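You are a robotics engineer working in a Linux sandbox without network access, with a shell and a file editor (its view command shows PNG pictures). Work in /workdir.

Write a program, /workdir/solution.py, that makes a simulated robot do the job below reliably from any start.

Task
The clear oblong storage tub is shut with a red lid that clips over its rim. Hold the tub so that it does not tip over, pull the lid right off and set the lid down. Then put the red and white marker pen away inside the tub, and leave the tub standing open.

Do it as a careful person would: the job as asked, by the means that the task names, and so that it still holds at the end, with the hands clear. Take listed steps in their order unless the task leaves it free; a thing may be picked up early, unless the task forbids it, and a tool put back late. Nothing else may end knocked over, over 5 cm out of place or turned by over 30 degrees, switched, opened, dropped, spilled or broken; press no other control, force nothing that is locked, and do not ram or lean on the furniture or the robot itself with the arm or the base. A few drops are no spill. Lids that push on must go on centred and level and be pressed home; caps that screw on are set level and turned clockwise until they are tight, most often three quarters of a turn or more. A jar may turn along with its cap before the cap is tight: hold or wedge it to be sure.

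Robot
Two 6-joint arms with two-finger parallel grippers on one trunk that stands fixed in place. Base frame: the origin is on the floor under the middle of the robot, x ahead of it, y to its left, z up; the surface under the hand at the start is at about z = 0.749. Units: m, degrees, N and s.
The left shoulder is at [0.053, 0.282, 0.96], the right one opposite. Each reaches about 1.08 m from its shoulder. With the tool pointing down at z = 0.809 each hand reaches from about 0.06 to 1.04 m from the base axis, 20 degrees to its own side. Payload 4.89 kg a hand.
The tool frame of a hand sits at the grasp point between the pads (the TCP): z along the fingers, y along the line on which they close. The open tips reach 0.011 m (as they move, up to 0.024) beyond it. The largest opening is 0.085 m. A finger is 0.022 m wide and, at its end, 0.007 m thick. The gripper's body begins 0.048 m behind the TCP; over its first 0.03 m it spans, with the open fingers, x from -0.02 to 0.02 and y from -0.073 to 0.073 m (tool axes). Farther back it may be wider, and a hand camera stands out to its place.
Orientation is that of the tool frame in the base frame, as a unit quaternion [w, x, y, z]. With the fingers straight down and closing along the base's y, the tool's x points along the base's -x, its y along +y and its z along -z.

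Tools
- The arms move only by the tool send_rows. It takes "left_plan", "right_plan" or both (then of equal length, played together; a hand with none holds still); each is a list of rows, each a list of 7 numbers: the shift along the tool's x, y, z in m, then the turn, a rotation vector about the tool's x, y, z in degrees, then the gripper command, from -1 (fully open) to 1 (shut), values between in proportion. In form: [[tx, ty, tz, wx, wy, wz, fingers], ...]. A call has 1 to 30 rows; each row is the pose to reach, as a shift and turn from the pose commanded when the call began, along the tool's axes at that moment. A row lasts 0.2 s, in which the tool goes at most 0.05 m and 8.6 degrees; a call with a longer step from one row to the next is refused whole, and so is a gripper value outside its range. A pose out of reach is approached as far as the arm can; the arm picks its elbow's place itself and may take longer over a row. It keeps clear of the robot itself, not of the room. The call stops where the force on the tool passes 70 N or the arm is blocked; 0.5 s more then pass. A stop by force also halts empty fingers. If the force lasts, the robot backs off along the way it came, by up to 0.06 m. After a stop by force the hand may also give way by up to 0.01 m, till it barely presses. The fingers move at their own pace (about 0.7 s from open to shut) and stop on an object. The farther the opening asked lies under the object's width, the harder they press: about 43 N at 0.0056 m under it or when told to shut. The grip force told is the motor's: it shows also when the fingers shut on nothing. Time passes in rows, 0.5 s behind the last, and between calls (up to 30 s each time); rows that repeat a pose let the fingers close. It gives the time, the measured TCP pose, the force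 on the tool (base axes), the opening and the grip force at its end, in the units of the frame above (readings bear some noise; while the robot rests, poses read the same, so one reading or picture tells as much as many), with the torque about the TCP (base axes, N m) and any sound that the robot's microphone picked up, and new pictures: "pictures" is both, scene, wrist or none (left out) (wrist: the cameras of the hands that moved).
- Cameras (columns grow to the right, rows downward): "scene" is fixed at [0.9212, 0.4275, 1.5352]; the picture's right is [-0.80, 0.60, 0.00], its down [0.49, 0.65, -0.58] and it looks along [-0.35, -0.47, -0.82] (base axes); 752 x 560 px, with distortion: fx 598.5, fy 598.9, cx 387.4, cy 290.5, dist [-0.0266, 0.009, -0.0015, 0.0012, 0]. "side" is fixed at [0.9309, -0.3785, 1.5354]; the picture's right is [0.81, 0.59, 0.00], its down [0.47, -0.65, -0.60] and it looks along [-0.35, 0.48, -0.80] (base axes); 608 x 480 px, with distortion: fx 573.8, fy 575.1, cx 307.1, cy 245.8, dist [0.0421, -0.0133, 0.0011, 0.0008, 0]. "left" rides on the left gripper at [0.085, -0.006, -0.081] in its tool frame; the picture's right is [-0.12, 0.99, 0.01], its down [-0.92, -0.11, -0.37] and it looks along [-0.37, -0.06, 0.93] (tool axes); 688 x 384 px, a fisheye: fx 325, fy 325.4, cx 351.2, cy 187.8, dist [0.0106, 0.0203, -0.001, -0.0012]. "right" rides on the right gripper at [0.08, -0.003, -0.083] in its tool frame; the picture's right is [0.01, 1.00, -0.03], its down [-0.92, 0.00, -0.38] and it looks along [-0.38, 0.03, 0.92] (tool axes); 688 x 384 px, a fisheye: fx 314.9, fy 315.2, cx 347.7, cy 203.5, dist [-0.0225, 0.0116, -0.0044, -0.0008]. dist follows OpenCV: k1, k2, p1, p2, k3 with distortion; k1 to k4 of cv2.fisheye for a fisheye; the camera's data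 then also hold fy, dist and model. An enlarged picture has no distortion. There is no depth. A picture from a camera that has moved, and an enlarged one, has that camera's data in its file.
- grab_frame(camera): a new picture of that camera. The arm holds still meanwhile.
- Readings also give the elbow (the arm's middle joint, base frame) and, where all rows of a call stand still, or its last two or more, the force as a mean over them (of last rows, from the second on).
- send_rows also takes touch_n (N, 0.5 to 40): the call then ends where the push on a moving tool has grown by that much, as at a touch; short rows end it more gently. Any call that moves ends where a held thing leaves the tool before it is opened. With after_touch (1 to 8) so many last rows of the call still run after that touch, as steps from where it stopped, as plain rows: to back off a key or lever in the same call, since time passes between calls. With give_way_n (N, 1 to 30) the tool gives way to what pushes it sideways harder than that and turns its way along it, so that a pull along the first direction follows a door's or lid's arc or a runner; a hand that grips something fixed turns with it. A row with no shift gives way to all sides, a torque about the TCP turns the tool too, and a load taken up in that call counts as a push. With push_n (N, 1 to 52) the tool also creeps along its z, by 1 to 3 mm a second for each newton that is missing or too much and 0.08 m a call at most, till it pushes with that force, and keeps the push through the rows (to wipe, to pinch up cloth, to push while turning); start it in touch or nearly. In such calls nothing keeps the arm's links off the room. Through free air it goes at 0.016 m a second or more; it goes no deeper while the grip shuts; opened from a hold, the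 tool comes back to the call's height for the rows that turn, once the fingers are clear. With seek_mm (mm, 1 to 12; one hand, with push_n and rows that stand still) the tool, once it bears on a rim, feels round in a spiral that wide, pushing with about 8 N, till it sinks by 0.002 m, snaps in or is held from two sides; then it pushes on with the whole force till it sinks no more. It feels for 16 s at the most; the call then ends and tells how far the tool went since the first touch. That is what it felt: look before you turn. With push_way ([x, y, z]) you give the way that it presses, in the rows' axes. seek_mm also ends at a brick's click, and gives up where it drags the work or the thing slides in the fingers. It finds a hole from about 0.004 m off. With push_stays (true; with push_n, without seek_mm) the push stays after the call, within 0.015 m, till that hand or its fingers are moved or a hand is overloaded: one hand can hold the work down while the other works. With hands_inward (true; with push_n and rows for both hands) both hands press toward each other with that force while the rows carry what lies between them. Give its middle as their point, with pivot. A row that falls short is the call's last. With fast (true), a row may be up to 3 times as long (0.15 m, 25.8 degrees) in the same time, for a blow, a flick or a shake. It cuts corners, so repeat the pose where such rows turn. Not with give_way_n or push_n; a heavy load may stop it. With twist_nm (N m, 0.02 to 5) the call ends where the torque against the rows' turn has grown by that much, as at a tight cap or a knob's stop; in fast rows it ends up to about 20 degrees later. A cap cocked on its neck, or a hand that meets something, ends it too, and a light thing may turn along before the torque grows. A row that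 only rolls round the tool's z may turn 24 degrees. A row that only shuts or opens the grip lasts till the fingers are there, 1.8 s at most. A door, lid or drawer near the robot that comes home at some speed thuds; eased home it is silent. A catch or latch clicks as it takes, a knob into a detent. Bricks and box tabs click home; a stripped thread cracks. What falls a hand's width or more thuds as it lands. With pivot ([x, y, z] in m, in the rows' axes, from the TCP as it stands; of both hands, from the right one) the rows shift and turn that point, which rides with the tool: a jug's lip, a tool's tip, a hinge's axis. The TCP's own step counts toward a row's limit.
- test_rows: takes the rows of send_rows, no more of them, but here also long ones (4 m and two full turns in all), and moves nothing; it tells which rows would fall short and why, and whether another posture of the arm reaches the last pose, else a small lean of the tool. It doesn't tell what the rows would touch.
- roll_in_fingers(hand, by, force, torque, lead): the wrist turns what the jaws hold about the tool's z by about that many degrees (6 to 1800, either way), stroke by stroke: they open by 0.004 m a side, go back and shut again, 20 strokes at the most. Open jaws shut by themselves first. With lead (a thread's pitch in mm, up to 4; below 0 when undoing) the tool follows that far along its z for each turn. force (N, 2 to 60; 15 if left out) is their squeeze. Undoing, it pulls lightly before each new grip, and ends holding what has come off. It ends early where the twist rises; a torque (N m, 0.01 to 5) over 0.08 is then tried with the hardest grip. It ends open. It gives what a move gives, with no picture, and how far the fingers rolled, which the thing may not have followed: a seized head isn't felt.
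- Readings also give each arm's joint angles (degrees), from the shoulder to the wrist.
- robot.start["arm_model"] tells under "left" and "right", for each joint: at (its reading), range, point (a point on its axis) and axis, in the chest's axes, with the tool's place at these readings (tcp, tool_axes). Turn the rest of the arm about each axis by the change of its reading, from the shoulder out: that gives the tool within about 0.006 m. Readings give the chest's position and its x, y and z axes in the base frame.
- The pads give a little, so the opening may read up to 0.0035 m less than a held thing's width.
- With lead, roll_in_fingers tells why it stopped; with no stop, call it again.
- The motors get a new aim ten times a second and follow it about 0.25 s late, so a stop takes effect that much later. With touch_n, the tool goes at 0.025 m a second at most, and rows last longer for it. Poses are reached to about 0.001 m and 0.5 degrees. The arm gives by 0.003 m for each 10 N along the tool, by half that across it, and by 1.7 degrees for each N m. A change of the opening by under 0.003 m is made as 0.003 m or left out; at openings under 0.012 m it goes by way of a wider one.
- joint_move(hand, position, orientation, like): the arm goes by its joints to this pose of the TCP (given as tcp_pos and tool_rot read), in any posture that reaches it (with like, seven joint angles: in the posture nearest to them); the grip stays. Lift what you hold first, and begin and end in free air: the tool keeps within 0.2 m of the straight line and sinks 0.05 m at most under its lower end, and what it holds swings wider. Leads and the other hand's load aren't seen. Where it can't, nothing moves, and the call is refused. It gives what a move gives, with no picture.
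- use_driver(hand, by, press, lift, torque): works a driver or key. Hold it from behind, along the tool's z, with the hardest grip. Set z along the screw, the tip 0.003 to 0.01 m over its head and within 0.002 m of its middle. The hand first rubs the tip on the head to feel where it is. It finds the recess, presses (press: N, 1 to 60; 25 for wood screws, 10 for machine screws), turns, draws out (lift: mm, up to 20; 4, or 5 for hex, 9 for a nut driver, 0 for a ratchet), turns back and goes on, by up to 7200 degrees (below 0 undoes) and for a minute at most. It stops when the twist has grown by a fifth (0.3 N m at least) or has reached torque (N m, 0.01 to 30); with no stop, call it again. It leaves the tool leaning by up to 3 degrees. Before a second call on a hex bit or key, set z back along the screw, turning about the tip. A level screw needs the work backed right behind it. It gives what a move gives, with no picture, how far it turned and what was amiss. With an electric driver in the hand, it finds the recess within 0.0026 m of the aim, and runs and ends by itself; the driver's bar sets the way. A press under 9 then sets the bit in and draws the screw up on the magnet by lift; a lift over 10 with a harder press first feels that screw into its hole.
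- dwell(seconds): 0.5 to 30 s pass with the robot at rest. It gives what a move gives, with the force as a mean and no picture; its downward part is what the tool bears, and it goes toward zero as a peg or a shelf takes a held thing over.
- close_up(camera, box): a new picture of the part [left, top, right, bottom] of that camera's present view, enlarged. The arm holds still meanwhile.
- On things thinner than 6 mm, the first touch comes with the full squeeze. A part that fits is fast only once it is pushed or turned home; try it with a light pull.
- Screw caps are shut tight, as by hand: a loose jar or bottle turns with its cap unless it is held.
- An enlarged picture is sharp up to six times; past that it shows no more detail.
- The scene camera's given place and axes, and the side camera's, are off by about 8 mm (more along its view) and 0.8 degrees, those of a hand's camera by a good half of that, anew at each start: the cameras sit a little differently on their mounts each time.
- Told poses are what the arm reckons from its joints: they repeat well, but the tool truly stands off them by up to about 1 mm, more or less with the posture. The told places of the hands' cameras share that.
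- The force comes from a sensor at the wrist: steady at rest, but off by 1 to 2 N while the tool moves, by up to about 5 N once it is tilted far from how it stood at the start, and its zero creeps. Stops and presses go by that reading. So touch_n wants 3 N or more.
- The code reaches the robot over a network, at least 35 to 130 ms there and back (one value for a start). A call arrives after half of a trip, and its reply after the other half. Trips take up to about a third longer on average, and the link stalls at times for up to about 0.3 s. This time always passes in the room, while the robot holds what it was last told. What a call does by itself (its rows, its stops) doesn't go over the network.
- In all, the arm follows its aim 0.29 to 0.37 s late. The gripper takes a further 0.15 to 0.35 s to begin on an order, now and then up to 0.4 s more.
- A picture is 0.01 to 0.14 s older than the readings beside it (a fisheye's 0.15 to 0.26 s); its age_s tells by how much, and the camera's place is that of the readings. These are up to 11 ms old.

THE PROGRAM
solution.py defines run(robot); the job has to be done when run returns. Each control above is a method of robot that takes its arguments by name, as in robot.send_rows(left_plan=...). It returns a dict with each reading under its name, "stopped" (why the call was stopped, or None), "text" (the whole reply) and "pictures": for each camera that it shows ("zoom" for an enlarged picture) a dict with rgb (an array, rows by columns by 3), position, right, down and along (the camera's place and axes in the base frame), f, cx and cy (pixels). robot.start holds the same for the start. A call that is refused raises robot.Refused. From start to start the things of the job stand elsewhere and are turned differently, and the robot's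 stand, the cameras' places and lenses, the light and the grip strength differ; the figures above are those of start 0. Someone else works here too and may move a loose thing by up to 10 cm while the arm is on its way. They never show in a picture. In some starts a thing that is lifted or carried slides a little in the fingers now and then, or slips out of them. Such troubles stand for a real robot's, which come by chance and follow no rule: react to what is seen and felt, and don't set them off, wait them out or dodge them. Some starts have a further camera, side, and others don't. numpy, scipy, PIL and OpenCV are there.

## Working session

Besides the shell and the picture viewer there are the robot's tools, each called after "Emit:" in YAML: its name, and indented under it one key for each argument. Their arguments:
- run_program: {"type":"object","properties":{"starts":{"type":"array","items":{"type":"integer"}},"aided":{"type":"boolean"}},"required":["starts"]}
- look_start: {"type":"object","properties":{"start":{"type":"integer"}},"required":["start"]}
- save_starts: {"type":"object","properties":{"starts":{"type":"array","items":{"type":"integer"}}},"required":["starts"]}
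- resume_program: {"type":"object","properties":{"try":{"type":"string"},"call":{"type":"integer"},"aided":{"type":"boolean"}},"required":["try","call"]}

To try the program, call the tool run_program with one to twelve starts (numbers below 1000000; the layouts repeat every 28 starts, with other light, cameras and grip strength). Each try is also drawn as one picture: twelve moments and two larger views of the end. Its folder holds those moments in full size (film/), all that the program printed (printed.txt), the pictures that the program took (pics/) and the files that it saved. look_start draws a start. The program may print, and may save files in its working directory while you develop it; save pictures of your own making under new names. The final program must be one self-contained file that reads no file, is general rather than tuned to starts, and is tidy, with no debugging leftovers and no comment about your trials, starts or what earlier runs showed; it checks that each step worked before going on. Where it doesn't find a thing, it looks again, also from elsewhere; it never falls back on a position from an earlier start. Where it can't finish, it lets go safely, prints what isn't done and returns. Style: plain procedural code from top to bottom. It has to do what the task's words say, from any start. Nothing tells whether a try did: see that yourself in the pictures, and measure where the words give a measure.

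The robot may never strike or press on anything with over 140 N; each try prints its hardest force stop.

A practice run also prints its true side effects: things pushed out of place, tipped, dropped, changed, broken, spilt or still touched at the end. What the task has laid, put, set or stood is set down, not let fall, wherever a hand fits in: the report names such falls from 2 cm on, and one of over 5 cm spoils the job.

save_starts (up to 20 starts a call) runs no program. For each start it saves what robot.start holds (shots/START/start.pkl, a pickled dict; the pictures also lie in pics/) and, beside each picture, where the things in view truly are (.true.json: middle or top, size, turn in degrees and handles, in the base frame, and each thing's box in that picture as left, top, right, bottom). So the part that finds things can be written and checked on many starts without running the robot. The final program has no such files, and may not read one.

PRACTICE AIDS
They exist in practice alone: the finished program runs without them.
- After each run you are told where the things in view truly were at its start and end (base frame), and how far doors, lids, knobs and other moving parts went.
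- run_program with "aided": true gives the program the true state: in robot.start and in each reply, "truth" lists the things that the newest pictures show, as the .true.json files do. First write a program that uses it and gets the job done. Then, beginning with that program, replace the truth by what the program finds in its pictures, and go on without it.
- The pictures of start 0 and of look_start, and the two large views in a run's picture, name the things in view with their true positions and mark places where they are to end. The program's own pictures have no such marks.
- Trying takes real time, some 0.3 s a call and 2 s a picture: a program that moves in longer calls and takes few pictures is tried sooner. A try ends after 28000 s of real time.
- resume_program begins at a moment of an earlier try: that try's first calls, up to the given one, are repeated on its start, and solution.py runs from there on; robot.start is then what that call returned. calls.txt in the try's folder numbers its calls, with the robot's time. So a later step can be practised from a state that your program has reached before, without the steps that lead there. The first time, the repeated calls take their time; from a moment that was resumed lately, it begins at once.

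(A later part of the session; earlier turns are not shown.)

```bash
cd /workdir && sed -n 1,480p solution.py
```

```text
"""Open the clear storage tub, set its lid down and put the marker pen inside.

One hand (the holder) grips the tub's body from the end that faces the table's edge. The other
(the opener) clamps a long edge of the lid, peels it off and lays it on bare table. The holder
then lets go, fetches the pen and lowers it into the tub.

Poses are 4 x 4 matrices in the base frame; lengths are in metres and angles in degrees.
"""
from contextlib import suppress
from functools import partial
from itertools import product
from operator import itemgetter
from types import SimpleNamespace

import cv2
import numpy as np
from scipy import ndimage
from scipy.optimize import least_squares
from scipy.spatial.distance import cdist
from scipy.spatial.transform import Rotation

AHEAD, LEFTWARD, UP = np.eye(3)
HANDS = ("left", "right")
ROUGH_TABLE_Z = 0.75
CELL = 0.004            # mesh of the grids laid over the table
MOUNT_SPREAD = np.array([0.004, 0.004, 0.009, 0.45, 0.45, 0.7])     # likely error of a hand camera's told pose

# Tub, lid and pen each have x along their length and z up. The tub's origin is the middle of its
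# foot, the lid's the middle of its skirt's lower edge, the pen's its middle, with x toward the cap.
TUB_HALF, TUB_HEIGHT, TUB_CORNER = (0.081, 0.045), 0.061, 0.027
LID_HALF, LID_HEIGHT, LID_CORNER = (0.0843, 0.0484), 0.0165, 0.029
TUB_FLOOR = 0.004       # thickness of the tub's floor
TUB_WAIST = 0.0776      # the opening of jaws that grip the tub's body
TUB_PLAY = 0.023        # fingers in its middle go this far sideways till they meet the wall
LID_SEAT = 0.051        # height of the lid's origin on the shut tub
LID_FLAPS = 0.006       # its end flaps hang this far below the skirt
LID_RIM = 0.012         # width of its raised rim
PEN_HALF, PEN_RADIUS = (0.0675, 0.009), 0.009
PEN_BARREL = (-0.0595, 0.0205)      # its white part, along x

FULLY_OPEN, AJAR = 0.085, 0.036
TIP = 0.0225            # nearly shut fingers reach this far beyond the TCP
# Balls (centre in the tool frame, radius) round the fingers, their knuckles and links, the hand's body and its camera.
FINGER_BALLS = np.array([[0, 0.019, 0.004, 0.012], [0, 0.038, -0.032, 0.013], [0, 0.043, -0.06, 0.017],
                         [0, 0.05, -0.088, 0.017]])
HAND_BALLS = np.vstack([FINGER_BALLS, FINGER_BALLS * [1, -1, 1, 1],
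                        [0, 0, -0.11, 0.042], [0, 0, -0.17, 0.042], [0.085, 0, -0.1, 0.03]])
JOINT_RADIUS = 0.06
CLUTTER_HEIGHT = 0.24   # anything big on the table is taken to be this tall
OVERHANG = 0.1          # and to jut out over its foot by this share of the height
AMPLE_ROOM = 0.02
OPEN_DEPTH = 0.1        # things are carried this far behind the table's edge
TRIES = 5


class Setback(Exception):
    """A step has failed in a way that trying again did not mend."""


# ---------------------------------------------------------------- geometry

def unit(v):
    return v / np.linalg.norm(v, axis=-1, keepdims=True)


def level(v):
    return unit(v * [1.0, 1.0, 0.0])


def heading(angle):
    angle = np.radians(angle)
    return np.stack([np.cos(angle), np.sin(angle), np.zeros_like(angle)], -1)


def bearing(v):
    return np.degrees(np.arctan2(v[1], v[0]))


def dipped(direction, angle):
    """A level direction, tipped downward by the angle."""
    return direction * np.cos(np.radians(angle)) - UP * np.sin(np.radians(angle))


def make_pose(place, axes):
    pose = np.eye(4)
    pose[:3, :3], pose[:3, 3] = axes, place
    return pose


def aimed(place, z, x):
    """The pose at a place with this z axis and its x axis as near to x as may be."""
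    y = unit(np.cross(z, x))
    return make_pose(place, np.column_stack([np.cross(y, z), y, z]))


def shifted(pose, by):
    return make_pose(pose[:3, 3] + by, pose[:3, :3])


def turned(pose, pivot, axis, angle):
    turn = Rotation.from_rotvec(axis * angle, degrees=True).as_matrix()
    return make_pose(pivot + turn @ (pose[:3, 3] - pivot), turn @ pose[:3, :3])


def stepped(pose, step):
    """The pose after a shift (step[:3]) and a turn (step[3:]) in its own axes."""
    return pose @ make_pose(step[:3], Rotation.from_rotvec(step[3:], degrees=True).as_matrix())


def step_between(first, second):
    change = np.linalg.inv(first) @ second
    return np.r_[change[:3, 3], Rotation.from_matrix(change[:3, :3]).as_rotvec(degrees=True)]


def gap(first, second):
    """Distance and angle between two poses."""
    step = step_between(first, second)
    return np.linalg.norm(step[:3]), np.linalg.norm(step[3:])


def filled_in(poses, stride, swing):
    """A way through the poses in even steps of at most this length and angle."""
    way = [poses[0]]
    for first, second in zip(poses, poses[1:]):
        distance, angle = gap(first, second)
        count = int(max(distance / stride, angle / swing)) + 1
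        step = step_between(first, second)
        way += [stepped(first, step * (k + 1) / count) for k in range(count)]
    return way


def to_base(pose, points):
    return np.asarray(points) @ pose[:3, :3].T + pose[:3, 3]


def to_own(pose, points):
    return (np.asarray(points) - pose[:3, 3]) @ pose[:3, :3]


def rounded_oblong(half, corner, z, inset=0.0):
    """The corner points of an oblong with rounded corners, anticlockwise."""
    arcs = []
    for k, (sx, sy) in enumerate([(1, 1), (-1, 1), (-1, -1), (1, -1)]):
        centre = [sx * (half[0] - corner), sy * (half[1] - corner), z]
        arcs.append(centre + (corner - inset) * heading(90 * k + np.linspace(0, 90, 7)))
    return np.vstack(arcs)


def spaced(loop, count):
    """Evenly spaced points on a closed line."""
    loop = np.vstack([loop, loop[:1]])
    run_length = np.r_[0, np.cumsum(np.linalg.norm(np.diff(loop, axis=0), axis=1))]
    marks = np.linspace(0, run_length[-1], count, endpoint=False)
    return np.column_stack([np.interp(marks, run_length, column) for column in loop.T])


def beyond(pose, half, points):
    """How far points lie outside an oblong footprint."""
    return np.linalg.norm(np.maximum(np.abs(to_own(pose, points)[..., :2]) - half, 0), axis=-1)


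# ---------------------------------------------------------------- arms

def read_arm(start, hand):
    """Link lengths and joint limits of one arm."""
    model = start["arm_model"][hand]
    chest = np.array(start["chest axes"])
    points = start["chest position"] + np.array([*model["point"], model["tcp"]]) @ chest
    axes = np.array(model["axis"]) @ chest
    in_plane = points - np.outer(points @ axes[1], axes[1])
    return SimpleNamespace(
        base=points[0],
        offset=(points[5] - points[0]) @ axes[1],
        upper=np.linalg.norm(in_plane[3] - in_plane[1]),
        fore=np.linalg.norm(in_plane[4] - in_plane[3]),
        link=abs((points[7] - points[5]) @ axes[5]),
        tool=abs((points[7] - points[5]) @ axes[6]),
        limits=np.array(model["range"]))


def posture(arm, pose, flip=1):
    """Joint angles and joint places for a tool pose, or None if it is out of easy reach.

    flip is 1 for the wrist as it hangs with the tool down, and -1 for the wrist turned over,
    which keeps the forearm above a tool that points outward.
    """
    side, x, z = np.sign(arm.offset), pose[:3, 0], pose[:3, 2]
    wrist = pose[:3, 3] - arm.tool * z
    away = wrist - arm.base
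    if np.hypot(*away[:2]) < 1.5 * abs(arm.offset):
        return None
    pan = np.arctan2(away[1], away[0]) - np.arcsin(arm.offset / np.hypot(*away[:2]))
    ahead = heading(np.degrees(pan))
    across = np.cross(UP, ahead)
    link = flip * unit(np.cross(z, across))
    knuckle = wrist - arm.link * link
    cuff = knuckle - arm.offset * across
    out, rise = (cuff - arm.base) @ ahead, cuff[2] - arm.base[2]
    reach = np.hypot(out, rise)
    if not 0.15 < reach < arm.upper + arm.fore - 0.012:
        return None
    bend = np.arccos((reach ** 2 - arm.upper ** 2 - arm.fore ** 2) / (2 * arm.upper * arm.fore))
    lean = np.arctan2(out, rise) - np.arctan2(arm.fore * np.sin(bend), arm.upper + arm.fore * np.cos(bend))
    joints = np.degrees([side * pan, lean, 0, bend, lean + bend + np.arctan2(link[2], link @ ahead),
                         flip * np.arccos(side * z @ across), side * np.arctan2(np.cross(x, link) @ z, -link @ x)])
    joints = arm.limits[:, 0] + (joints - arm.limits[:, 0]) % 360
    spare = np.minimum(joints - arm.limits[:, 0], arm.limits[:, 1] - joints)
    if np.delete(spare, 2).min() < 5:
        return None
    elbow = arm.base + arm.upper * (ahead * np.sin(lean) + UP * np.cos(lean))
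    return SimpleNamespace(joints=joints, wrist=wrist, knuckle=knuckle, cuff=cuff, elbow=elbow)


def tool_pose(job, hand):
    axes = Rotation.from_quat(np.roll(job.now[hand + "_tool_rot"], -1)).as_matrix()
    return make_pose(job.now[hand + "_tcp_pos"], axes)


def opening(job, hand):
    return job.now[hand + "_width"]


def holds(job, hand):
    """Whether the jaws are shut on something."""
    return job.jaws[hand] == 0 and opening(job, hand) > 0.008


def move(job, hand, *poses, stride=0.035, swing=8.0, **options):
    """Go straight from pose to pose and come to rest. Tells whether the way was finished."""
    way = filled_in([tool_pose(job, hand), *poses], stride, swing)[1:] + [poses[-1]] * 2
    fingers = 1 - 2 * job.jaws[hand] / FULLY_OPEN
    while way:
        here = tool_pose(job, hand)
        rows = [[*step_between(here, pose).tolist(), fingers] for pose in way[:30]]
        job.now = job.robot.send_rows(**{hand + "_plan": rows}, **options)
        job.popped |= "heard: pop" in job.now["text"]
        if job.now["stopped"]:
            return False
        way = way[30:]
    return True


def travel(job, hand, *poses, **options):
    """A move through free air, which has to arrive."""
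    move(job, hand, *poses, **options)
    distance, angle = gap(tool_pose(job, hand), poses[-1])
    if distance > 0.015 or angle > 5:
        raise Setback(f"the {hand} hand did not get where it was sent")


def swing_to(job, hand, pose, flip=1):
    """Go by the joints to a pose in free air, in the given posture of the wrist."""
    goal = posture(job.arms[hand], pose, flip)
    if goal is None:
        raise Setback(f"a pose is out of the {hand} hand's reach")
    turn = np.roll(Rotation.from_matrix(pose[:3, :3]).as_quat(), 1)
    job.now = job.robot.joint_move(hand=hand, position=pose[:3, 3].tolist(), orientation=turn.tolist(),
                                   like=goal.joints.tolist())
    if job.now["stopped"]:
        raise Setback(f"the {hand} arm met something on its way")
    job.now = job.robot.dwell(seconds=0.5)


def set_jaws(job, hand, width):
    job.jaws[hand] = width
    job.now = job.robot.send_rows(**{hand + "_plan": [[0, 0, 0, 0, 0, 0, 1 - 2 * width / FULLY_OPEN]] * 3})


def rest(job, hand):
    """Draw a hand back to hang in front of its shoulder."""
    swing_to(job, hand, aimed(job.arms[hand].base + [0.33, 0, 0.14], -UP, -AHEAD))


# ---------------------------------------------------------------- pictures

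def make_view(picture, mount=np.zeros(6)):
    """A picture with its camera's pose, corrected by the error of the camera's mount."""
    colour = cv2.GaussianBlur(np.float32(picture["rgb"]), (0, 0), 0.7)
    r, g, b = np.moveaxis(colour, -1, 0)
    axes = np.column_stack([picture["right"], picture["down"], picture["along"]])
    told = make_pose(picture["position"], axes)
    return SimpleNamespace(lens=picture, told=told, pose=stepped(told, mount), colour=colour,
                           red=(r - g - np.abs(g - b)) / (r + g + b + 30), pale=np.log(colour.min(-1) + 20),
                           grey=(colour.min(-1) + 20) / (colour.max(-1) + 20))


def take_view(job, camera):
    picture = job.robot.grab_frame(camera=camera)["pictures"][camera]
    return make_view(picture, job.mounts.get(camera, np.zeros(6)))


def project(view, points, pose=None):
    """Pixels of points of the base frame; NaN for points outside the lens's field."""
    x, y, z = np.moveaxis(to_own(view.pose if pose is None else pose, points), -1, 0)
    lens = view.lens
    k = lens.get("dist", np.zeros(5))
    radius = np.hypot(x, y) + 1e-12
    angle = np.arctan2(radius, z)
    if lens.get("model") == "fisheye":
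        gain = angle * np.polyval([k[3], k[2], k[1], k[0], 1], angle ** 2) / radius
        u, v = x * gain, y * gain
    else:
        x, y = x / np.maximum(z, 1e-3), y / np.maximum(z, 1e-3)
        square = x * x + y * y
        gain = np.polyval([k[4], k[1], k[0], 1], square)
        u = x * gain + 2 * k[2] * x * y + k[3] * (square + 2 * x * x)
        v = y * gain + 2 * k[3] * x * y + k[2] * (square + 2 * y * y)
    pixels = np.stack([lens["cx"] + lens["f"] * u, lens["cy"] + lens.get("fy", lens["f"]) * v], -1)
    return np.where(angle[..., None] < 1.0, pixels, np.nan)


def read_pixels(image, pixels):
    """The image's values at pixels; NaN outside it."""
    if image.ndim == 3:
        return np.stack([read_pixels(plane, pixels) for plane in np.moveaxis(image, -1, 0)], -1)
    columns, rows = np.moveaxis(np.nan_to_num(pixels, nan=-9.0), -1, 0)
    return ndimage.map_coordinates(image, [rows, columns], order=1, cval=np.nan)


def look_down(job, hand, target, distance, facing):
    """A view of the target from a hand's camera, from as steeply above as the arm can get."""
    arm = job.arms[hand]
    outward = level(target - arm.base)
    in_tool = to_base(job.cameras[hand], [0, 0, distance])
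    other = tool_pose(job, HANDS[hand == HANDS[0]])
    for lean in range(0, 50, 5):
        axes = turned(aimed(target, -UP, -facing), target, np.cross(outward, UP), lean)
        pose = shifted(axes, -axes[:3, :3] @ in_tool)
        if posture(arm, pose) and posture(arm, shifted(pose, 0.02 * outward)) and gap(pose, other)[0] > 0.25:
            with suppress(job.robot.Refused):
                swing_to(job, hand, pose)
                return take_view(job, hand)
    raise Setback(f"the {hand} hand cannot get near enough to look")


# ---------------------------------------------------------------- finding things

# Points whose hull is each thing's shape, and level rings just outside, just inside and well inside it.
BODIES = {
    "lid": np.vstack([rounded_oblong(LID_HALF, LID_CORNER, z, inset)
                      for z, inset in [(0, 0), (0.0148, 0), (LID_HEIGHT, 0.003)]]),
    "tub": np.vstack([rounded_oblong(TUB_HALF, TUB_CORNER, z, inset)
                      for z, inset in [(0, 0.016), (0.0585, 0), (TUB_HEIGHT, 0.002)]]),
    "pen": np.vstack([np.roll(radius * heading(np.arange(0, 360, 15)), 1, 1) + [x, 0, 0]
                      for x, radius in [(-PEN_HALF[0], 0.0083), (0.062, PEN_RADIUS), (PEN_HALF[0], 0.005)]])}
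RINGS = {thing: np.array([spaced(rounded_oblong(half, corner, z, inset), 40) for inset in insets])
         for thing, half, corner, z, insets in [("lid", LID_HALF, LID_CORNER, 0.01, (-0.016, 0.006, 0.024)),
                                                ("tub", TUB_HALF, TUB_CORNER, TUB_HEIGHT, (-0.008, 0.003, 0.003)),
                                                ("pen", PEN_HALF, 0.008, 0, (-0.009, 0.005, 0.007))]}
# The pixels within which each thing's edges are sought, round by round.
SPANS = {"lid": (24, 12, 5, 3), "tub": (5, 5, 3), "pen": (12, 5, 3)}


def is_red(thing, points):
    """Which points of a thing are red; the others are pale."""
    if thing == "pen":
        return (points[:, 0] < PEN_BARREL[0]) | (points[:, 0] > PEN_BARREL[1])
    return np.full(len(points), thing == "lid")


def table_grid(centre, reach):
    """A level square grid of points round a centre."""
    marks = np.arange(-reach, reach, CELL)
    return centre + np.stack([*np.meshgrid(marks, marks, indexing="ij"), np.zeros((len(marks),) * 2)], -1)


def spot(view, thing, centre, reach):
    """The few level poses near a centre, and at its height, where the view looks most like the thing.

    Each comes after a likeness: about 1 where red parts are redder and pale parts paler than what lies round them.
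    """
    rings, margin = RINGS[thing], int(0.12 / CELL)
    grid = table_grid(centre + rings[0, 0] * UP, reach + margin * CELL)
    pixels, size = project(view, grid), len(grid) - 2 * margin
    red, pale, grey = (read_pixels(image, pixels) / 0.1 for image in (view.red, view.pale, view.grey - 0.6))
    shade = np.maximum(red, 0.3)
    poses = [aimed(np.zeros(3), UP, heading(angle)) for angle in range(0, 360 if thing == "pen" else 180, 6)]
    likeness = []
    for pose in poses:
        votes = {}
        for red_here, probes in zip(is_red(thing, rings[1]), to_base(pose, rings).swapaxes(0, 1)):
            out, rim, mid = (np.s_[i:i + size, j:j + size] for i, j, _ in np.rint(probes / CELL).astype(int) + margin)
            if red_here:
                contrast = np.minimum(red[rim], red[mid]) - shade[out]
            else:
                contrast = np.minimum(pale[rim] - pale[out], grey[mid])
            votes.setdefault(red_here, []).append(np.minimum(np.fmax(contrast, -0.5), 1))
        likeness.append(np.min([sum(part) / len(part) for part in votes.values()], axis=0))
    best, best_turn = np.max(likeness, axis=0), np.argmax(likeness, axis=0)
    places, found = grid[margin:-margin, margin:-margin] - rings[0, 0] * UP, []
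    for _ in range(4):
        peak = np.unravel_index(best.argmax(), best.shape)
        found.append((best[peak], shifted(poses[best_turn[peak]], places[peak])))
        best[np.linalg.norm(places - places[peak], axis=-1) < 0.05] = -1
    return [(score, pose) for score, pose in found if score > 0.2]


def outline(view, thing, pose, span):
    """Points of a thing's silhouette, their outward normals, and where the picture has that edge."""
    body = BODIES[thing]
    gaze = aimed(view.pose[:3, 3], unit(pose[:3, 3] - view.pose[:3, 3]), view.pose[:3, 0])
    rays = to_own(gaze, to_base(pose, body))
    points = spaced(body[cv2.convexHull(np.float32(rays[:, :2] / rays[:, 2:]), returnPoints=False)[:, 0]], 120)
    pixels = project(view, to_base(pose, points))
    along = unit(np.roll(pixels, -1, 0) - np.roll(pixels, 1, 0))
    normals = np.column_stack([along[:, 1], -along[:, 0]])
    offsets = np.arange(-span - 2, span + 2.1, 0.5)
    scan = pixels[:, None] + offsets[:, None] * normals[:, None]
    tone = np.where(is_red(thing, points)[:, None], read_pixels(view.red, scan), read_pixels(view.pale, scan))
    colour = read_pixels(view.colour, scan)
    fall = np.nan_to_num(tone[:, :-8] - tone[:, 8:])
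    slope = np.nan_to_num(np.linalg.norm(colour[:, 3:-5] - colour[:, 5:-3], axis=-1))
    offsets = offsets[4:-4]
    weight = slope ** 2 * (np.abs(offsets - offsets[fall.argmax(1), None]) <= 2) + 1e-9
    edges = pixels + normals * (weight @ offsets / weight.sum(1))[:, None]
    on_flap = (thing == "lid") & (np.abs(points[:, 0]) > LID_HALF[0] - 0.01) & (np.abs(points[:, 1]) < 0.028)
    keep = (fall.max(1) > 0.04) & ~on_flap
    in_picture = np.count_nonzero(np.isfinite(tone).all(1) & ~on_flap)
    return points[keep], normals[keep], edges[keep], max(in_picture, len(points) // 2)


def softened(misses, scale):
    """Misses made smaller from about this scale on, so that false edges weigh little."""
    return scale * np.sign(misses) * np.sqrt(np.log1p((misses / scale) ** 2))


def fit(views, thing, pose, free=(0, 1, 5), mount=None):
    """Fit a thing's silhouette to views, changing the listed parts of its pose.

    With a mount error given, the views are of one hand camera. That error is then fitted too, and so is
    the little by which the arm strays from its told pose in each view.
    Returns the pose, the mount error and the share of the outline that fits in the worst view.
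    """
    free = list(free)
    errors = np.zeros(0) if mount is None else np.r_[mount / MOUNT_SPREAD, np.zeros(3 * len(views))]

    def unpack(values):
        step = np.zeros(6)
        step[free], common, strays = np.split(values, [len(free), len(free) + 6])
        cameras = [shifted(stepped(view.told, common * MOUNT_SPREAD), 0.003 * np.tanh(stray / 3))
                   for view, stray in zip(views, strays.reshape(-1, 3))]
        return stepped(pose, step * np.repeat([0.004, 1], 3)), cameras or [view.pose for view in views]

    def misses(values):
        trial, cameras = unpack(values)
        return [np.nan_to_num(((project(view, to_base(trial, points), camera) - edges) * normals).sum(1), nan=9.0)
                for view, camera, (points, normals, edges, _) in zip(views, cameras, outlines)]

    def faults(values):
        return np.r_[0.3 * softened(np.concatenate(misses(values)), span / 4), 0.003 * values, values[len(free):]]

    for span in SPANS[thing]:
        outlines = [outline(view, thing, pose, span) for view in views]
        best = least_squares(faults, np.r_[np.zeros(len(free)), errors], max_nfev=25, ftol=1e-4).x
        share = min(np.count_nonzero(np.abs(miss) < 1.5) / seen[3] for miss, seen in zip(misses(best), outlines))
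        (pose, placed), errors = unpack(best), best[len(free):]
        for view, camera in zip(views, placed):
            view.pose = camera
    return pose, None if mount is None else errors[:6] * MOUNT_SPREAD, share


def sight(view, thing, centre, reach):
    """The thing's pose near a centre, or None, after a rating up to 1 of how well the view bears it out.

    The thing may be a little nearer or farther than the camera's told place makes it.
    """
    best, eye = (0.57, None), view.pose[:3, 3]
    for (score, guess), free in product(spot(view, thing, centre, reach), [(0, 1, 5), (0, 1, 2, 5)]):
        pose, _, share = fit([view], thing, guess, free)
        ray, slack = pose[:3, 3] - eye, centre[2] - pose[2, 3]
        rating = share * score ** 0.4 - 4 * abs(slack)
        best = max(best, (rating, shifted(pose, slack * ray / ray[2])), key=itemgetter(0))
    return best


def look(job, thing, centre, reach):
    """The thing's pose from the first camera that shows it well, or None."""
    best = 0.0, None
    for camera in job.all_cameras:
        best = max(best, sight(take_view(job, camera), thing, centre, reach), key=itemgetter(0))
```

```bash
cd /workdir && sed -n 480,930p solution.py
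```

```text
        best = max(best, sight(take_view(job, camera), thing, centre, reach), key=itemgetter(0))
        if best[0] > 0.72:
            break
    return best[1]


def search(job, thing, height, hands):
    """A rough pose of a thing anywhere on the table. The hands look from elsewhere till a camera shows it."""
    centre = np.array([0.65, 0.0, height])
    pose = look(job, thing, centre, 0.8)
    for inward, hand in product((25, 0, 50), hands):
        if pose is not None:
            break
        arm = job.arms[hand]
        outward = heading(inward * np.sign(arm.offset))
        swing_to(job, hand, aimed(arm.base + 0.6 * outward + 0.15 * UP, dipped(outward, 80), -outward))
        pose = look(job, thing, centre, 0.8)
        rest(job, hand)
    if pose is None:
        raise Setback(f"the {thing} was not found")
    return pose


# ---------------------------------------------------------------- the room on the table

def roughness(view, grid):
    """How fast hue and brightness change across a grid in the table's plane; NaN where it is not seen."""
    colour = np.log(read_pixels(cv2.GaussianBlur(view.colour, (0, 0), 1.0), project(view, grid)) + 20)
    colour -= 0.7 * colour.mean(-1, keepdims=True)
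    return np.sqrt(sum((slope ** 2).sum(-1) for slope in np.gradient(colour, axis=(0, 1))))


def front_edge(grid, rough, tub):
    """The sharpest straight line in front of the tub, as a pose with x into the table."""
    own = to_own(tub, grid)
    near = np.linalg.norm(own, axis=-1) < 0.4
    sharp, seen = np.nansum(np.minimum(rough, 0.1), 0)[near], np.isfinite(rough).sum(0)[near]
    bins = np.arange(-0.3, -0.05, CELL)
    lines = []
    for angle in np.arange(-50, 50, 0.5):
        depth = own[near] @ heading(angle)
        means = np.histogram(depth, bins, weights=sharp)[0] / (np.histogram(depth, bins, weights=seen)[0] + 50)
        lines.append((means.max(), angle, bins[means.argmax()] + CELL / 2))
    _, angle, depth = max(lines)
    return tub @ aimed(depth * heading(angle), UP, heading(angle))


def chart_table(views, tub, pen):
    """Find the table's edge, and the bare table as the smooth surface that the tub stands on.

    Tub and pen are left out of the chart; all else that is not seen to be bare counts as clutter.
    """
    grid = table_grid(tub[:3, 3], 0.7)
    rough = np.array([roughness(view, grid) for view in views])
    edge = front_edge(grid, rough, tub)
    depth = to_own(edge, grid)[..., 0]
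    from_tub = beyond(tub, TUB_HALF, grid)
    bare = (depth < 0.03) | (from_tub < 0.04) | (beyond(pen, PEN_HALF, grid) < 0.02)
    for smooth in rough < 0.02:
        patches, count = ndimage.label(ndimage.binary_opening(smooth & (depth > 0.01) & (from_tub > 0.04)))
        along_edge = np.bincount(patches[(depth < 0.08) & (from_tub < 0.45)], minlength=count + 1)
        bare |= ndimage.binary_dilation((patches > 0) & (along_edge[patches] > 200), iterations=2)
    clumps, _ = ndimage.label(ndimage.binary_opening(~bare))
    area = (clumps > 0) * np.bincount(clumps.ravel())[clumps] * CELL ** 2
    from_any, from_big = (CELL * (ndimage.distance_transform_edt(area < least) -
                                  ndimage.distance_transform_edt(area >= least)) for least in (0.025 ** 2, 0.055 ** 2))
    return SimpleNamespace(edge=edge, corner=grid[0, 0], from_any=from_any, from_big=from_big)


def charted(job, distances, points):
    """How far, seen from above, points lie from the clutter."""
    return np.nan_to_num(read_pixels(distances.T, (points - job.table.corner)[..., :2] / CELL), nan=0.5)


def depth_of(job, points):
    """How far behind the table's front edge points lie."""
    return to_own(job.table.edge, points)[..., 0]


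def footprint(pose, half):
    return to_base(pose, spaced(rounded_oblong(half, half[1] / 2, 0), 30))


def skimming(job, poses, in_hand, half):
    """A way that keeps a carried thing low, so that it cannot fall far, and lifts it only near the tub."""
    way = []
    for pose in filled_in(poses, 0.014, 7.5):
        rim = footprint(pose @ in_hand, half)
        height = np.interp(beyond(job.tub, TUB_HALF, rim).min(), [0.03, 0.07], [TUB_HEIGHT + 0.032, 0.045])
        way.append(shifted(pose, (job.tub[2, 3] + height - rim[:, 2].min()) * UP))
    return way


def followed(job, hand, poses, flip=1):
    """The steps of a way with the arm's posture at each, or None if the arm cannot follow it."""
    way = filled_in(poses, 0.04, 15)
    stances = [posture(job.arms[hand], pose, flip) for pose in way]
    if not all(stances) or np.abs(np.diff([stance.joints for stance in stances], axis=0)).max(initial=0) > 50:
        return None
    return list(zip(way, stances))


def arm_balls(steps):
    """Centres and radii of balls that cover hand, wrist and lower forearm at each step of a way."""
    centres = [[*to_base(pose, HAND_BALLS[:, :3]), stance.wrist, stance.knuckle, stance.cuff,
                (3 * stance.cuff + stance.elbow) / 4] for pose, stance in steps]
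    return np.concatenate(centres), np.tile([*HAND_BALLS[:, 3], *[JOINT_RADIUS] * 4], len(steps))


def wrist_meets_table(job, steps):
    joints = np.array([[stance.knuckle, stance.cuff] for _, stance in steps])
    return np.maximum(joints[..., 2] - job.tub[2, 3], -depth_of(job, joints)).min() < JOINT_RADIUS + 0.01


def from_block(pose, half, height, points):
    """How far points lie from an oblong block of this footprint and height."""
    return np.hypot(beyond(pose, half, points), np.maximum(np.abs(to_own(pose, points)[:, 2]) - height, 0))


def clearance(job, hand, poses, *obstacles):
    """The arm's least distance from the clutter and other obstacles along a way; -inf if it cannot go there.

    An obstacle is a function that tells how far points lie from it.
    """
    steps = followed(job, hand, poses)
    if steps is None:
        return -np.inf
    centres, radii = arm_balls(steps)
    heights = centres[:, 2] - job.tub[2, 3]
    from_clutter = np.maximum(charted(job, job.table.from_big, centres) - OVERHANG * heights, heights - CLUTTER_HEIGHT)
    return (np.array([from_clutter, *(obstacle(centres) for obstacle in obstacles)]) - radii).min()


def best_choice(choices, cost, room, what):
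    """The choice with the most room for its cost. Room beyond AMPLE_ROOM counts for nothing."""
    best, chosen = -np.inf, None
    for choice in sorted(choices, key=lambda choice: cost(*choice)):
        if AMPLE_ROOM - cost(*choice) <= best:
            break
        worth = min(room(*choice), AMPLE_ROOM) - cost(*choice)
        if worth > best:
            best, chosen = worth, choice
    if chosen is None:
        raise Setback(f"there is no way to {what}")
    return chosen


# ---------------------------------------------------------------- holding the tub

# The holder's run-ins, as length and added steepness of the hand. Short, steep ones keep the wrist off the shoulder.
RUN_INS = [(0.095, 0), (0.055, 0), (0.055, 12), (0.055, 24)]


def tub_grip(tub, steeper=0):
    """The holder's pose with its jaws round the tub's near end, under the lid."""
    return tub @ aimed([-0.05, 0, 0.021], dipped(AHEAD, 24 + steeper), UP)


def holder_way(job):
    """The holder's way to the tub: in free air, looking, in front of it, and gripping."""
    length, steeper = job.run_in
    stands = np.array([[-length, 0, 0.16], [-length, 0, 0.06], [-min(length, 0.075), 0, 0]]) @ job.tub[:3, :3].T
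    return [*(shifted(tub_grip(job.tub, steeper), by) for by in stands), tub_grip(job.tub)]


def plan_run_in(job):
    """Choose the first posture and run-in that the holder can follow. Tells whether there is one."""
    for flip, run_in in product((-1, 1), RUN_INS):
        job.flip, job.run_in = flip, run_in
        if followed(job, job.holder, holder_way(job), flip):
            return True
    return False


def nudge_tub(job):
    """Push the shut tub by its near end a little farther from the robot."""
    hand, along = job.holder, job.tub[:3, 0]
    touch = job.tub @ aimed([-0.095, 0, 0.045], dipped(AHEAD, 70), -AHEAD)
    before = shifted(touch, -0.02 * along)
    swing_to(job, hand, shifted(before, 0.12 * UP))
    job.jaws[hand] = 0.018
    move(job, hand, before, shifted(touch, 0.035 * along), stride=0.004, touch_n=6)
    travel(job, hand, shifted(before, 0.12 * UP), stride=0.01)
    set_jaws(job, hand, FULLY_OPEN)


def survey(job):
    """Find lid and pen roughly, and give the tub to the arm that one of its ends points at."""
    job.lid = search(job, "lid", ROUGH_TABLE_Z + LID_SEAT, HANDS)
    job.pen = search(job, "pen", ROUGH_TABLE_Z + PEN_RADIUS, HANDS)
    job.holder, job.opener = sorted(HANDS, key=lambda hand: abs(to_own(job.lid, job.arms[hand].base)[1]))
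    job.side = 1 if job.holder == "left" else -1
    rest(job, job.opener)


def facing_away(job, pose):
    """Of an oblong's two like poses, the one whose x points away from the holder's shoulder."""
    outward = pose[:3, 3] - job.arms[job.holder].base
    return pose if pose[:3, 0] @ outward > 0 else turned(pose, pose[:3, 3], UP, 180)


def measure_shut_tub(job, views):
    """Fit the lid, and the mount of the holder's camera, to the views. Tells whether they all agree."""
    lid, mount, share = fit(views, "lid", job.lid, (0, 1, 2, 5), job.mounts[job.holder])
    if share > job.least_share:
        job.lid, job.mounts[job.holder] = facing_away(job, lid), mount
        job.tub = shifted(job.lid, -LID_SEAT * UP)
    return share > job.least_share


def view_shut_tub(job, spread):
    """Look down on the lid from three sides. Tells whether it was seen to lie still."""
    job.top_views = []
    for turn in (spread, 0, -spread):
        facing = heading(bearing(facing_away(job, job.lid)[:3, 0]) + job.side * turn)
        job.top_views.append(look_down(job, job.holder, job.lid[:3, 3], 0.3, facing))
        _, lid = sight(job.top_views[-1], "lid", job.lid[:3, 3], 0.14)
        if lid is not None:
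            job.lid = lid
    return measure_shut_tub(job, job.top_views)


def close_in_on_tub(job):
    """Slip the jaws round the tub, measuring it at each stage, and grip it. Tells whether it is held."""
    hand, views = job.holder, list(job.top_views)
    swing_to(job, hand, holder_way(job)[0], job.flip)
    for stage, stride in (1, 0.02), (2, 0.01), (3, 0.005):
        if not move(job, hand, holder_way(job)[stage], stride=stride, touch_n=6):
            return False
        views.append(take_view(job, hand))
        if not measure_shut_tub(job, views):
            return False
    set_jaws(job, hand, 0)
    return abs(opening(job, hand) - TUB_WAIST) < 0.004


def leave_tub(job):
    """Open the holder and take it back the way it came."""
    set_jaws(job, job.holder, FULLY_OPEN)
    free, _, front, _ = holder_way(job)
    if tool_pose(job, job.holder)[2, 3] < front[2, 3] + 0.02:
        travel(job, job.holder, front, stride=0.008)
    travel(job, job.holder, free)


def hold_tub(job):
    """Each new attempt looks from other sides, and allows more for glare and red things behind the lid."""
    for attempt in range(TRIES):
        job.least_share = 0.65 - 0.06 * attempt
        if not view_shut_tub(job, 80 - 12 * attempt):
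            job.lid = search(job, "lid", job.lid[2, 3], [job.holder])
        elif not plan_run_in(job):
            nudge_tub(job)
        elif not close_in_on_tub(job):
            leave_tub(job)
        else:
            job.home = job.tub
            return
    raise Setback("the tub could not be gripped")


def slide_tub(job, tub):
    """Slide the held tub over the table."""
    if not np.allclose(job.tub, tub):
        travel(job, job.holder, tub_grip(tub), stride=0.008, swing=2.5)
    job.tub = tub


def release_tub(job):
    slide_tub(job, job.home)
    leave_tub(job)


# ---------------------------------------------------------------- the lid

def clamp_pose(job, lid, dip):
    """The opener's pose with one finger over and one under the lid's long edge."""
    inward = job.side * LEFTWARD
    z = dipped(inward, dip)
    return lid @ aimed(-0.0354 * inward + 0.004 * UP - TIP * z, z, -AHEAD)


def opener_way(job, lid):
    """The opener's way: in free air, beside the lid, clamping, peeling it about its far edge, and lifting it."""
    inward = job.side * lid[:3, 1]
    clamp = clamp_pose(job, lid, 30)
    beside = shifted(clamp, -0.05 * clamp[:3, 2])
    free = shifted(beside, 0.17 * UP + 0.08 * level(job.arms[job.opener].base - beside[:3, 3]))
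    hinge = lid[:3, 3] + 0.046 * inward + 0.01 * UP
    peel = [turned(clamp, hinge, np.cross(UP, inward), angle) for angle in (5, 10, 15, 20)]
    return [free, beside, clamp, *peel, shifted(peel[-1], 0.025 * UP + 0.008 * inward)]


def chart_strip(job):
    """Have the opener look over the table on its side of the tub, and chart it."""
    target = to_base(job.tub, [0.03, -0.28 * job.side, 0])
    views = [*job.top_views, look_down(job, job.opener, target, 0.44, job.tub[:3, 0])]
    for view in reversed(views):
        _, pen = sight(view, "pen", on_table(job, job.pen[:3, 3], PEN_RADIUS), 0.25)
        if pen is not None:
            job.pen = pen
            break
    job.table = chart_table(views, job.tub, job.pen)


def on_table(job, point, height):
    return np.r_[point[:2], job.tub[2, 3] + height]


def plan_opening(job):
    """The nearest place for the tub where the opener reaches its lid with room to spare."""
    edge, pen = job.table.edge, footprint(job.pen, PEN_HALF)

    def placed(slide, pull, turn):
        return shifted(turned(job.home, job.home[:3, 3], UP, turn), -edge[:3, :2] @ [pull, job.side * slide])

    def room(*choice):
        tub = placed(*choice)
        arm_room = clearance(job, job.opener, opener_way(job, shifted(tub, LID_SEAT * UP)))
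        slide = arm_room > -np.inf and followed(job, job.holder, [tub_grip(job.home), tub_grip(tub)], job.flip)
        if not slide or wrist_meets_table(job, slide):
            return -np.inf
        from_pen = min(beyond(step, LID_HALF, pen).min() for step in filled_in([job.home, tub], 0.04, 15))
        return min(arm_room, charted(job, job.table.from_any, footprint(tub, LID_HALF)).min(), from_pen - 0.01)

    pulls = np.arange(0, max(depth_of(job, job.home[:3, 3]) - 0.085, 0.01), 0.03)
    return placed(*best_choice(product(np.arange(0, 0.31, 0.02), pulls, range(-40, 41, 5)),
                               lambda slide, pull, turn: 0.06 * (slide + pull) + 0.0002 * abs(turn),
                               room, "reach the lid with the other hand"))


def clamp_lid(job, clamp, slack):
    """Feel the way in under the lid's edge till the lower finger meets the tub's wall, and shut the jaws.

    They first back off by the slack, so that they do not catch the tub's rim as well.
    """
    hand = job.opener
    move(job, hand, shifted(clamp, -0.004 * clamp[:3, 2]), stride=0.003, touch_n=5)
    job.jaws[hand] = 0.027
    move(job, hand, shifted(clamp, 0.01 * clamp[:3, 2]), stride=0.001, touch_n=4)
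    move(job, hand, shifted(tool_pose(job, hand), -slack * clamp[:3, 2]))
    set_jaws(job, hand, 0)


def pull_lid_off(job):
    """Peel the lid off the held tub. It is off once it has popped or has come up freely with the hand.

    If the tub still drags on it, it is eased back and clamped less deeply.
    """
    hand, slack = job.opener, 0.0052
    chart_strip(job)
    slide_tub(job, plan_opening(job))
    job.lid = shifted(job.tub, LID_SEAT * UP)
    free, beside, *peel = opener_way(job, job.lid)
    swing_to(job, hand, free)
    job.jaws[hand] = AJAR
    for _ in range(TRIES):
        travel(job, hand, beside)
        unloaded = np.array(job.now[hand + "_force"])
        clamp_lid(job, peel[0], slack)
        way = [shifted(pose, tool_pose(job, hand)[:3, 3] - peel[0][:3, 3]) for pose in peel]
        lifted = holds(job, hand) and move(job, hand, *way[1:], stride=0.003, swing=2) and holds(job, hand)
        if lifted and np.linalg.norm(job.now[hand + "_force"] - unloaded) > 7:
            move(job, hand, *way[::-1], stride=0.003, swing=2)
            slack += 0.0015
        elif lifted or job.popped:
            return
        else:
            slack /= 2
        unclamp(job)
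    raise Setback("the lid did not come off")


def unclamp(job):
    """Open the opener, keeping its lower finger where it is, and draw it back level."""
    hand = job.opener
    here = tool_pose(job, hand)
    eased = shifted(here, (AJAR - opening(job, hand)) / 2 * np.sign(here[2, 1]) * here[:3, 1] + 0.001 * UP)
    job.jaws[hand] = AJAR
    move(job, hand, eased, stride=0.002)
    travel(job, hand, shifted(eased, -0.04 * level(here[:3, 2])), stride=0.004)


def lay_way(job, lid):
    """The opener's way with the lid: beside the tub, just above a spot, down on it, and away empty."""
    beside = clamp_pose(job, job.tub @ shifted(np.eye(4), [0.01, -0.11 * job.side, 0.05]), 38)
    down = clamp_pose(job, shifted(lid, 0.004 * UP), 38)
    return [beside, shifted(down, 0.03 * UP), down, shifted(down, 0.15 * UP - 0.04 * level(down[:3, 2]))]


def plan_lid_spot(job, arm_room):
    """A pose for the lid on bare table, clear of edge, tub, pen and clutter, and with room for the arm."""
    edge, pen = job.table.edge, footprint(job.pen, PEN_HALF)

    def placed(aside, depth, turn):
        place = [depth, to_own(edge, job.tub[:3, 3])[1] - job.side * aside, LID_FLAPS]
        return edge @ aimed(place, UP, heading(job.side * turn))

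    def room(*choice):
        lid = placed(*choice)
        rim = footprint(lid, LID_HALF)
        under_hand = shifted(lid, -0.11 * job.side * lid[:3, 1])
        least = min(depth_of(job, rim).min() - 0.01, charted(job, job.table.from_any, rim).min() - 0.005,
                    beyond(job.tub, TUB_HALF, rim).min() - 0.035, beyond(job.home, TUB_HALF, rim).min() - 0.035,
                    beyond(lid, LID_HALF, pen).min() - 0.03, beyond(under_hand, (0.025, 0.07), pen).min() - 0.015)
        return min(least, arm_room(lid)) if least > -0.012 else -np.inf

    def cost(aside, depth, turn):
        in_pen_way = aside < job.side * (job.tub[:3, 3] - job.pen[:3, 3]) @ edge[:3, 1]
        return 0.02 * aside + 0.01 * abs(depth - 0.12) + 0.00004 * abs(turn) + 0.015 * in_pen_way

    return placed(*best_choice(product(np.arange(0.14, 0.65, 0.02), np.arange(0.07, 0.2, 0.01), range(-90, 31, 15)),
                               cost, room, "set the lid down"))


def lay_lid(job):
    """Carry the clamped lid to bare table and lower it. Tells whether it was felt to land on the table."""
    hand = job.opener
    pen = look(job, "pen", on_table(job, job.pen[:3, 3], PEN_RADIUS), 0.25)
    if pen is not None and gap(pen, job.pen)[0] > 0.035:
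        job.pen = pen
    centres, radii = arm_balls(followed(job, job.holder, [tub_grip(job.tub)], job.flip))

    def arm_room(lid):
        return clearance(job, hand, lay_way(job, lid), lambda points: (cdist(points, centres) - radii).min(1))

    beside, low, down, _ = lay_way(job, plan_lid_spot(job, arm_room))
    in_hand = np.linalg.inv(clamp_pose(job, np.eye(4), 38))
    carry = skimming(job, [beside, low], in_hand, LID_HALF)
    if move(job, hand, *carry, low, stride=0.015, swing=5) and holds(job, hand):
        move(job, hand, shifted(down, -0.012 * UP), stride=0.002, touch_n=4)
    job.lid = tool_pose(job, hand) @ in_hand
    return holds(job, hand) and gap(tool_pose(job, hand), down)[0] < 0.009


def withdraw_opener(job):
    """Take the opener up over the table's edge, and then back to its shoulder. Returns its view from above."""
    hand, inward = job.opener, job.table.edge[:3, 0]
    unclamp(job)
    here = tool_pose(job, hand)
    move(job, hand, make_pose(on_table(job, here[:3, 3], 0.18), here[:3, :3]))
    set_jaws(job, hand, FULLY_OPEN)
    place = on_table(job, job.lid[:3, 3] - depth_of(job, job.lid[:3, 3]) * inward, 0)
    view = look_down(job, hand, place, 0.42, level(place - job.arms[hand].base) + inward)
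    rest(job, hand)
    return view


def set_lid_down(job):
    """Lay the lid on the table and let go of the tub. A lid that has gone astray is seen to by the holder."""
    landed = holds(job, job.opener) and lay_lid(job)
```

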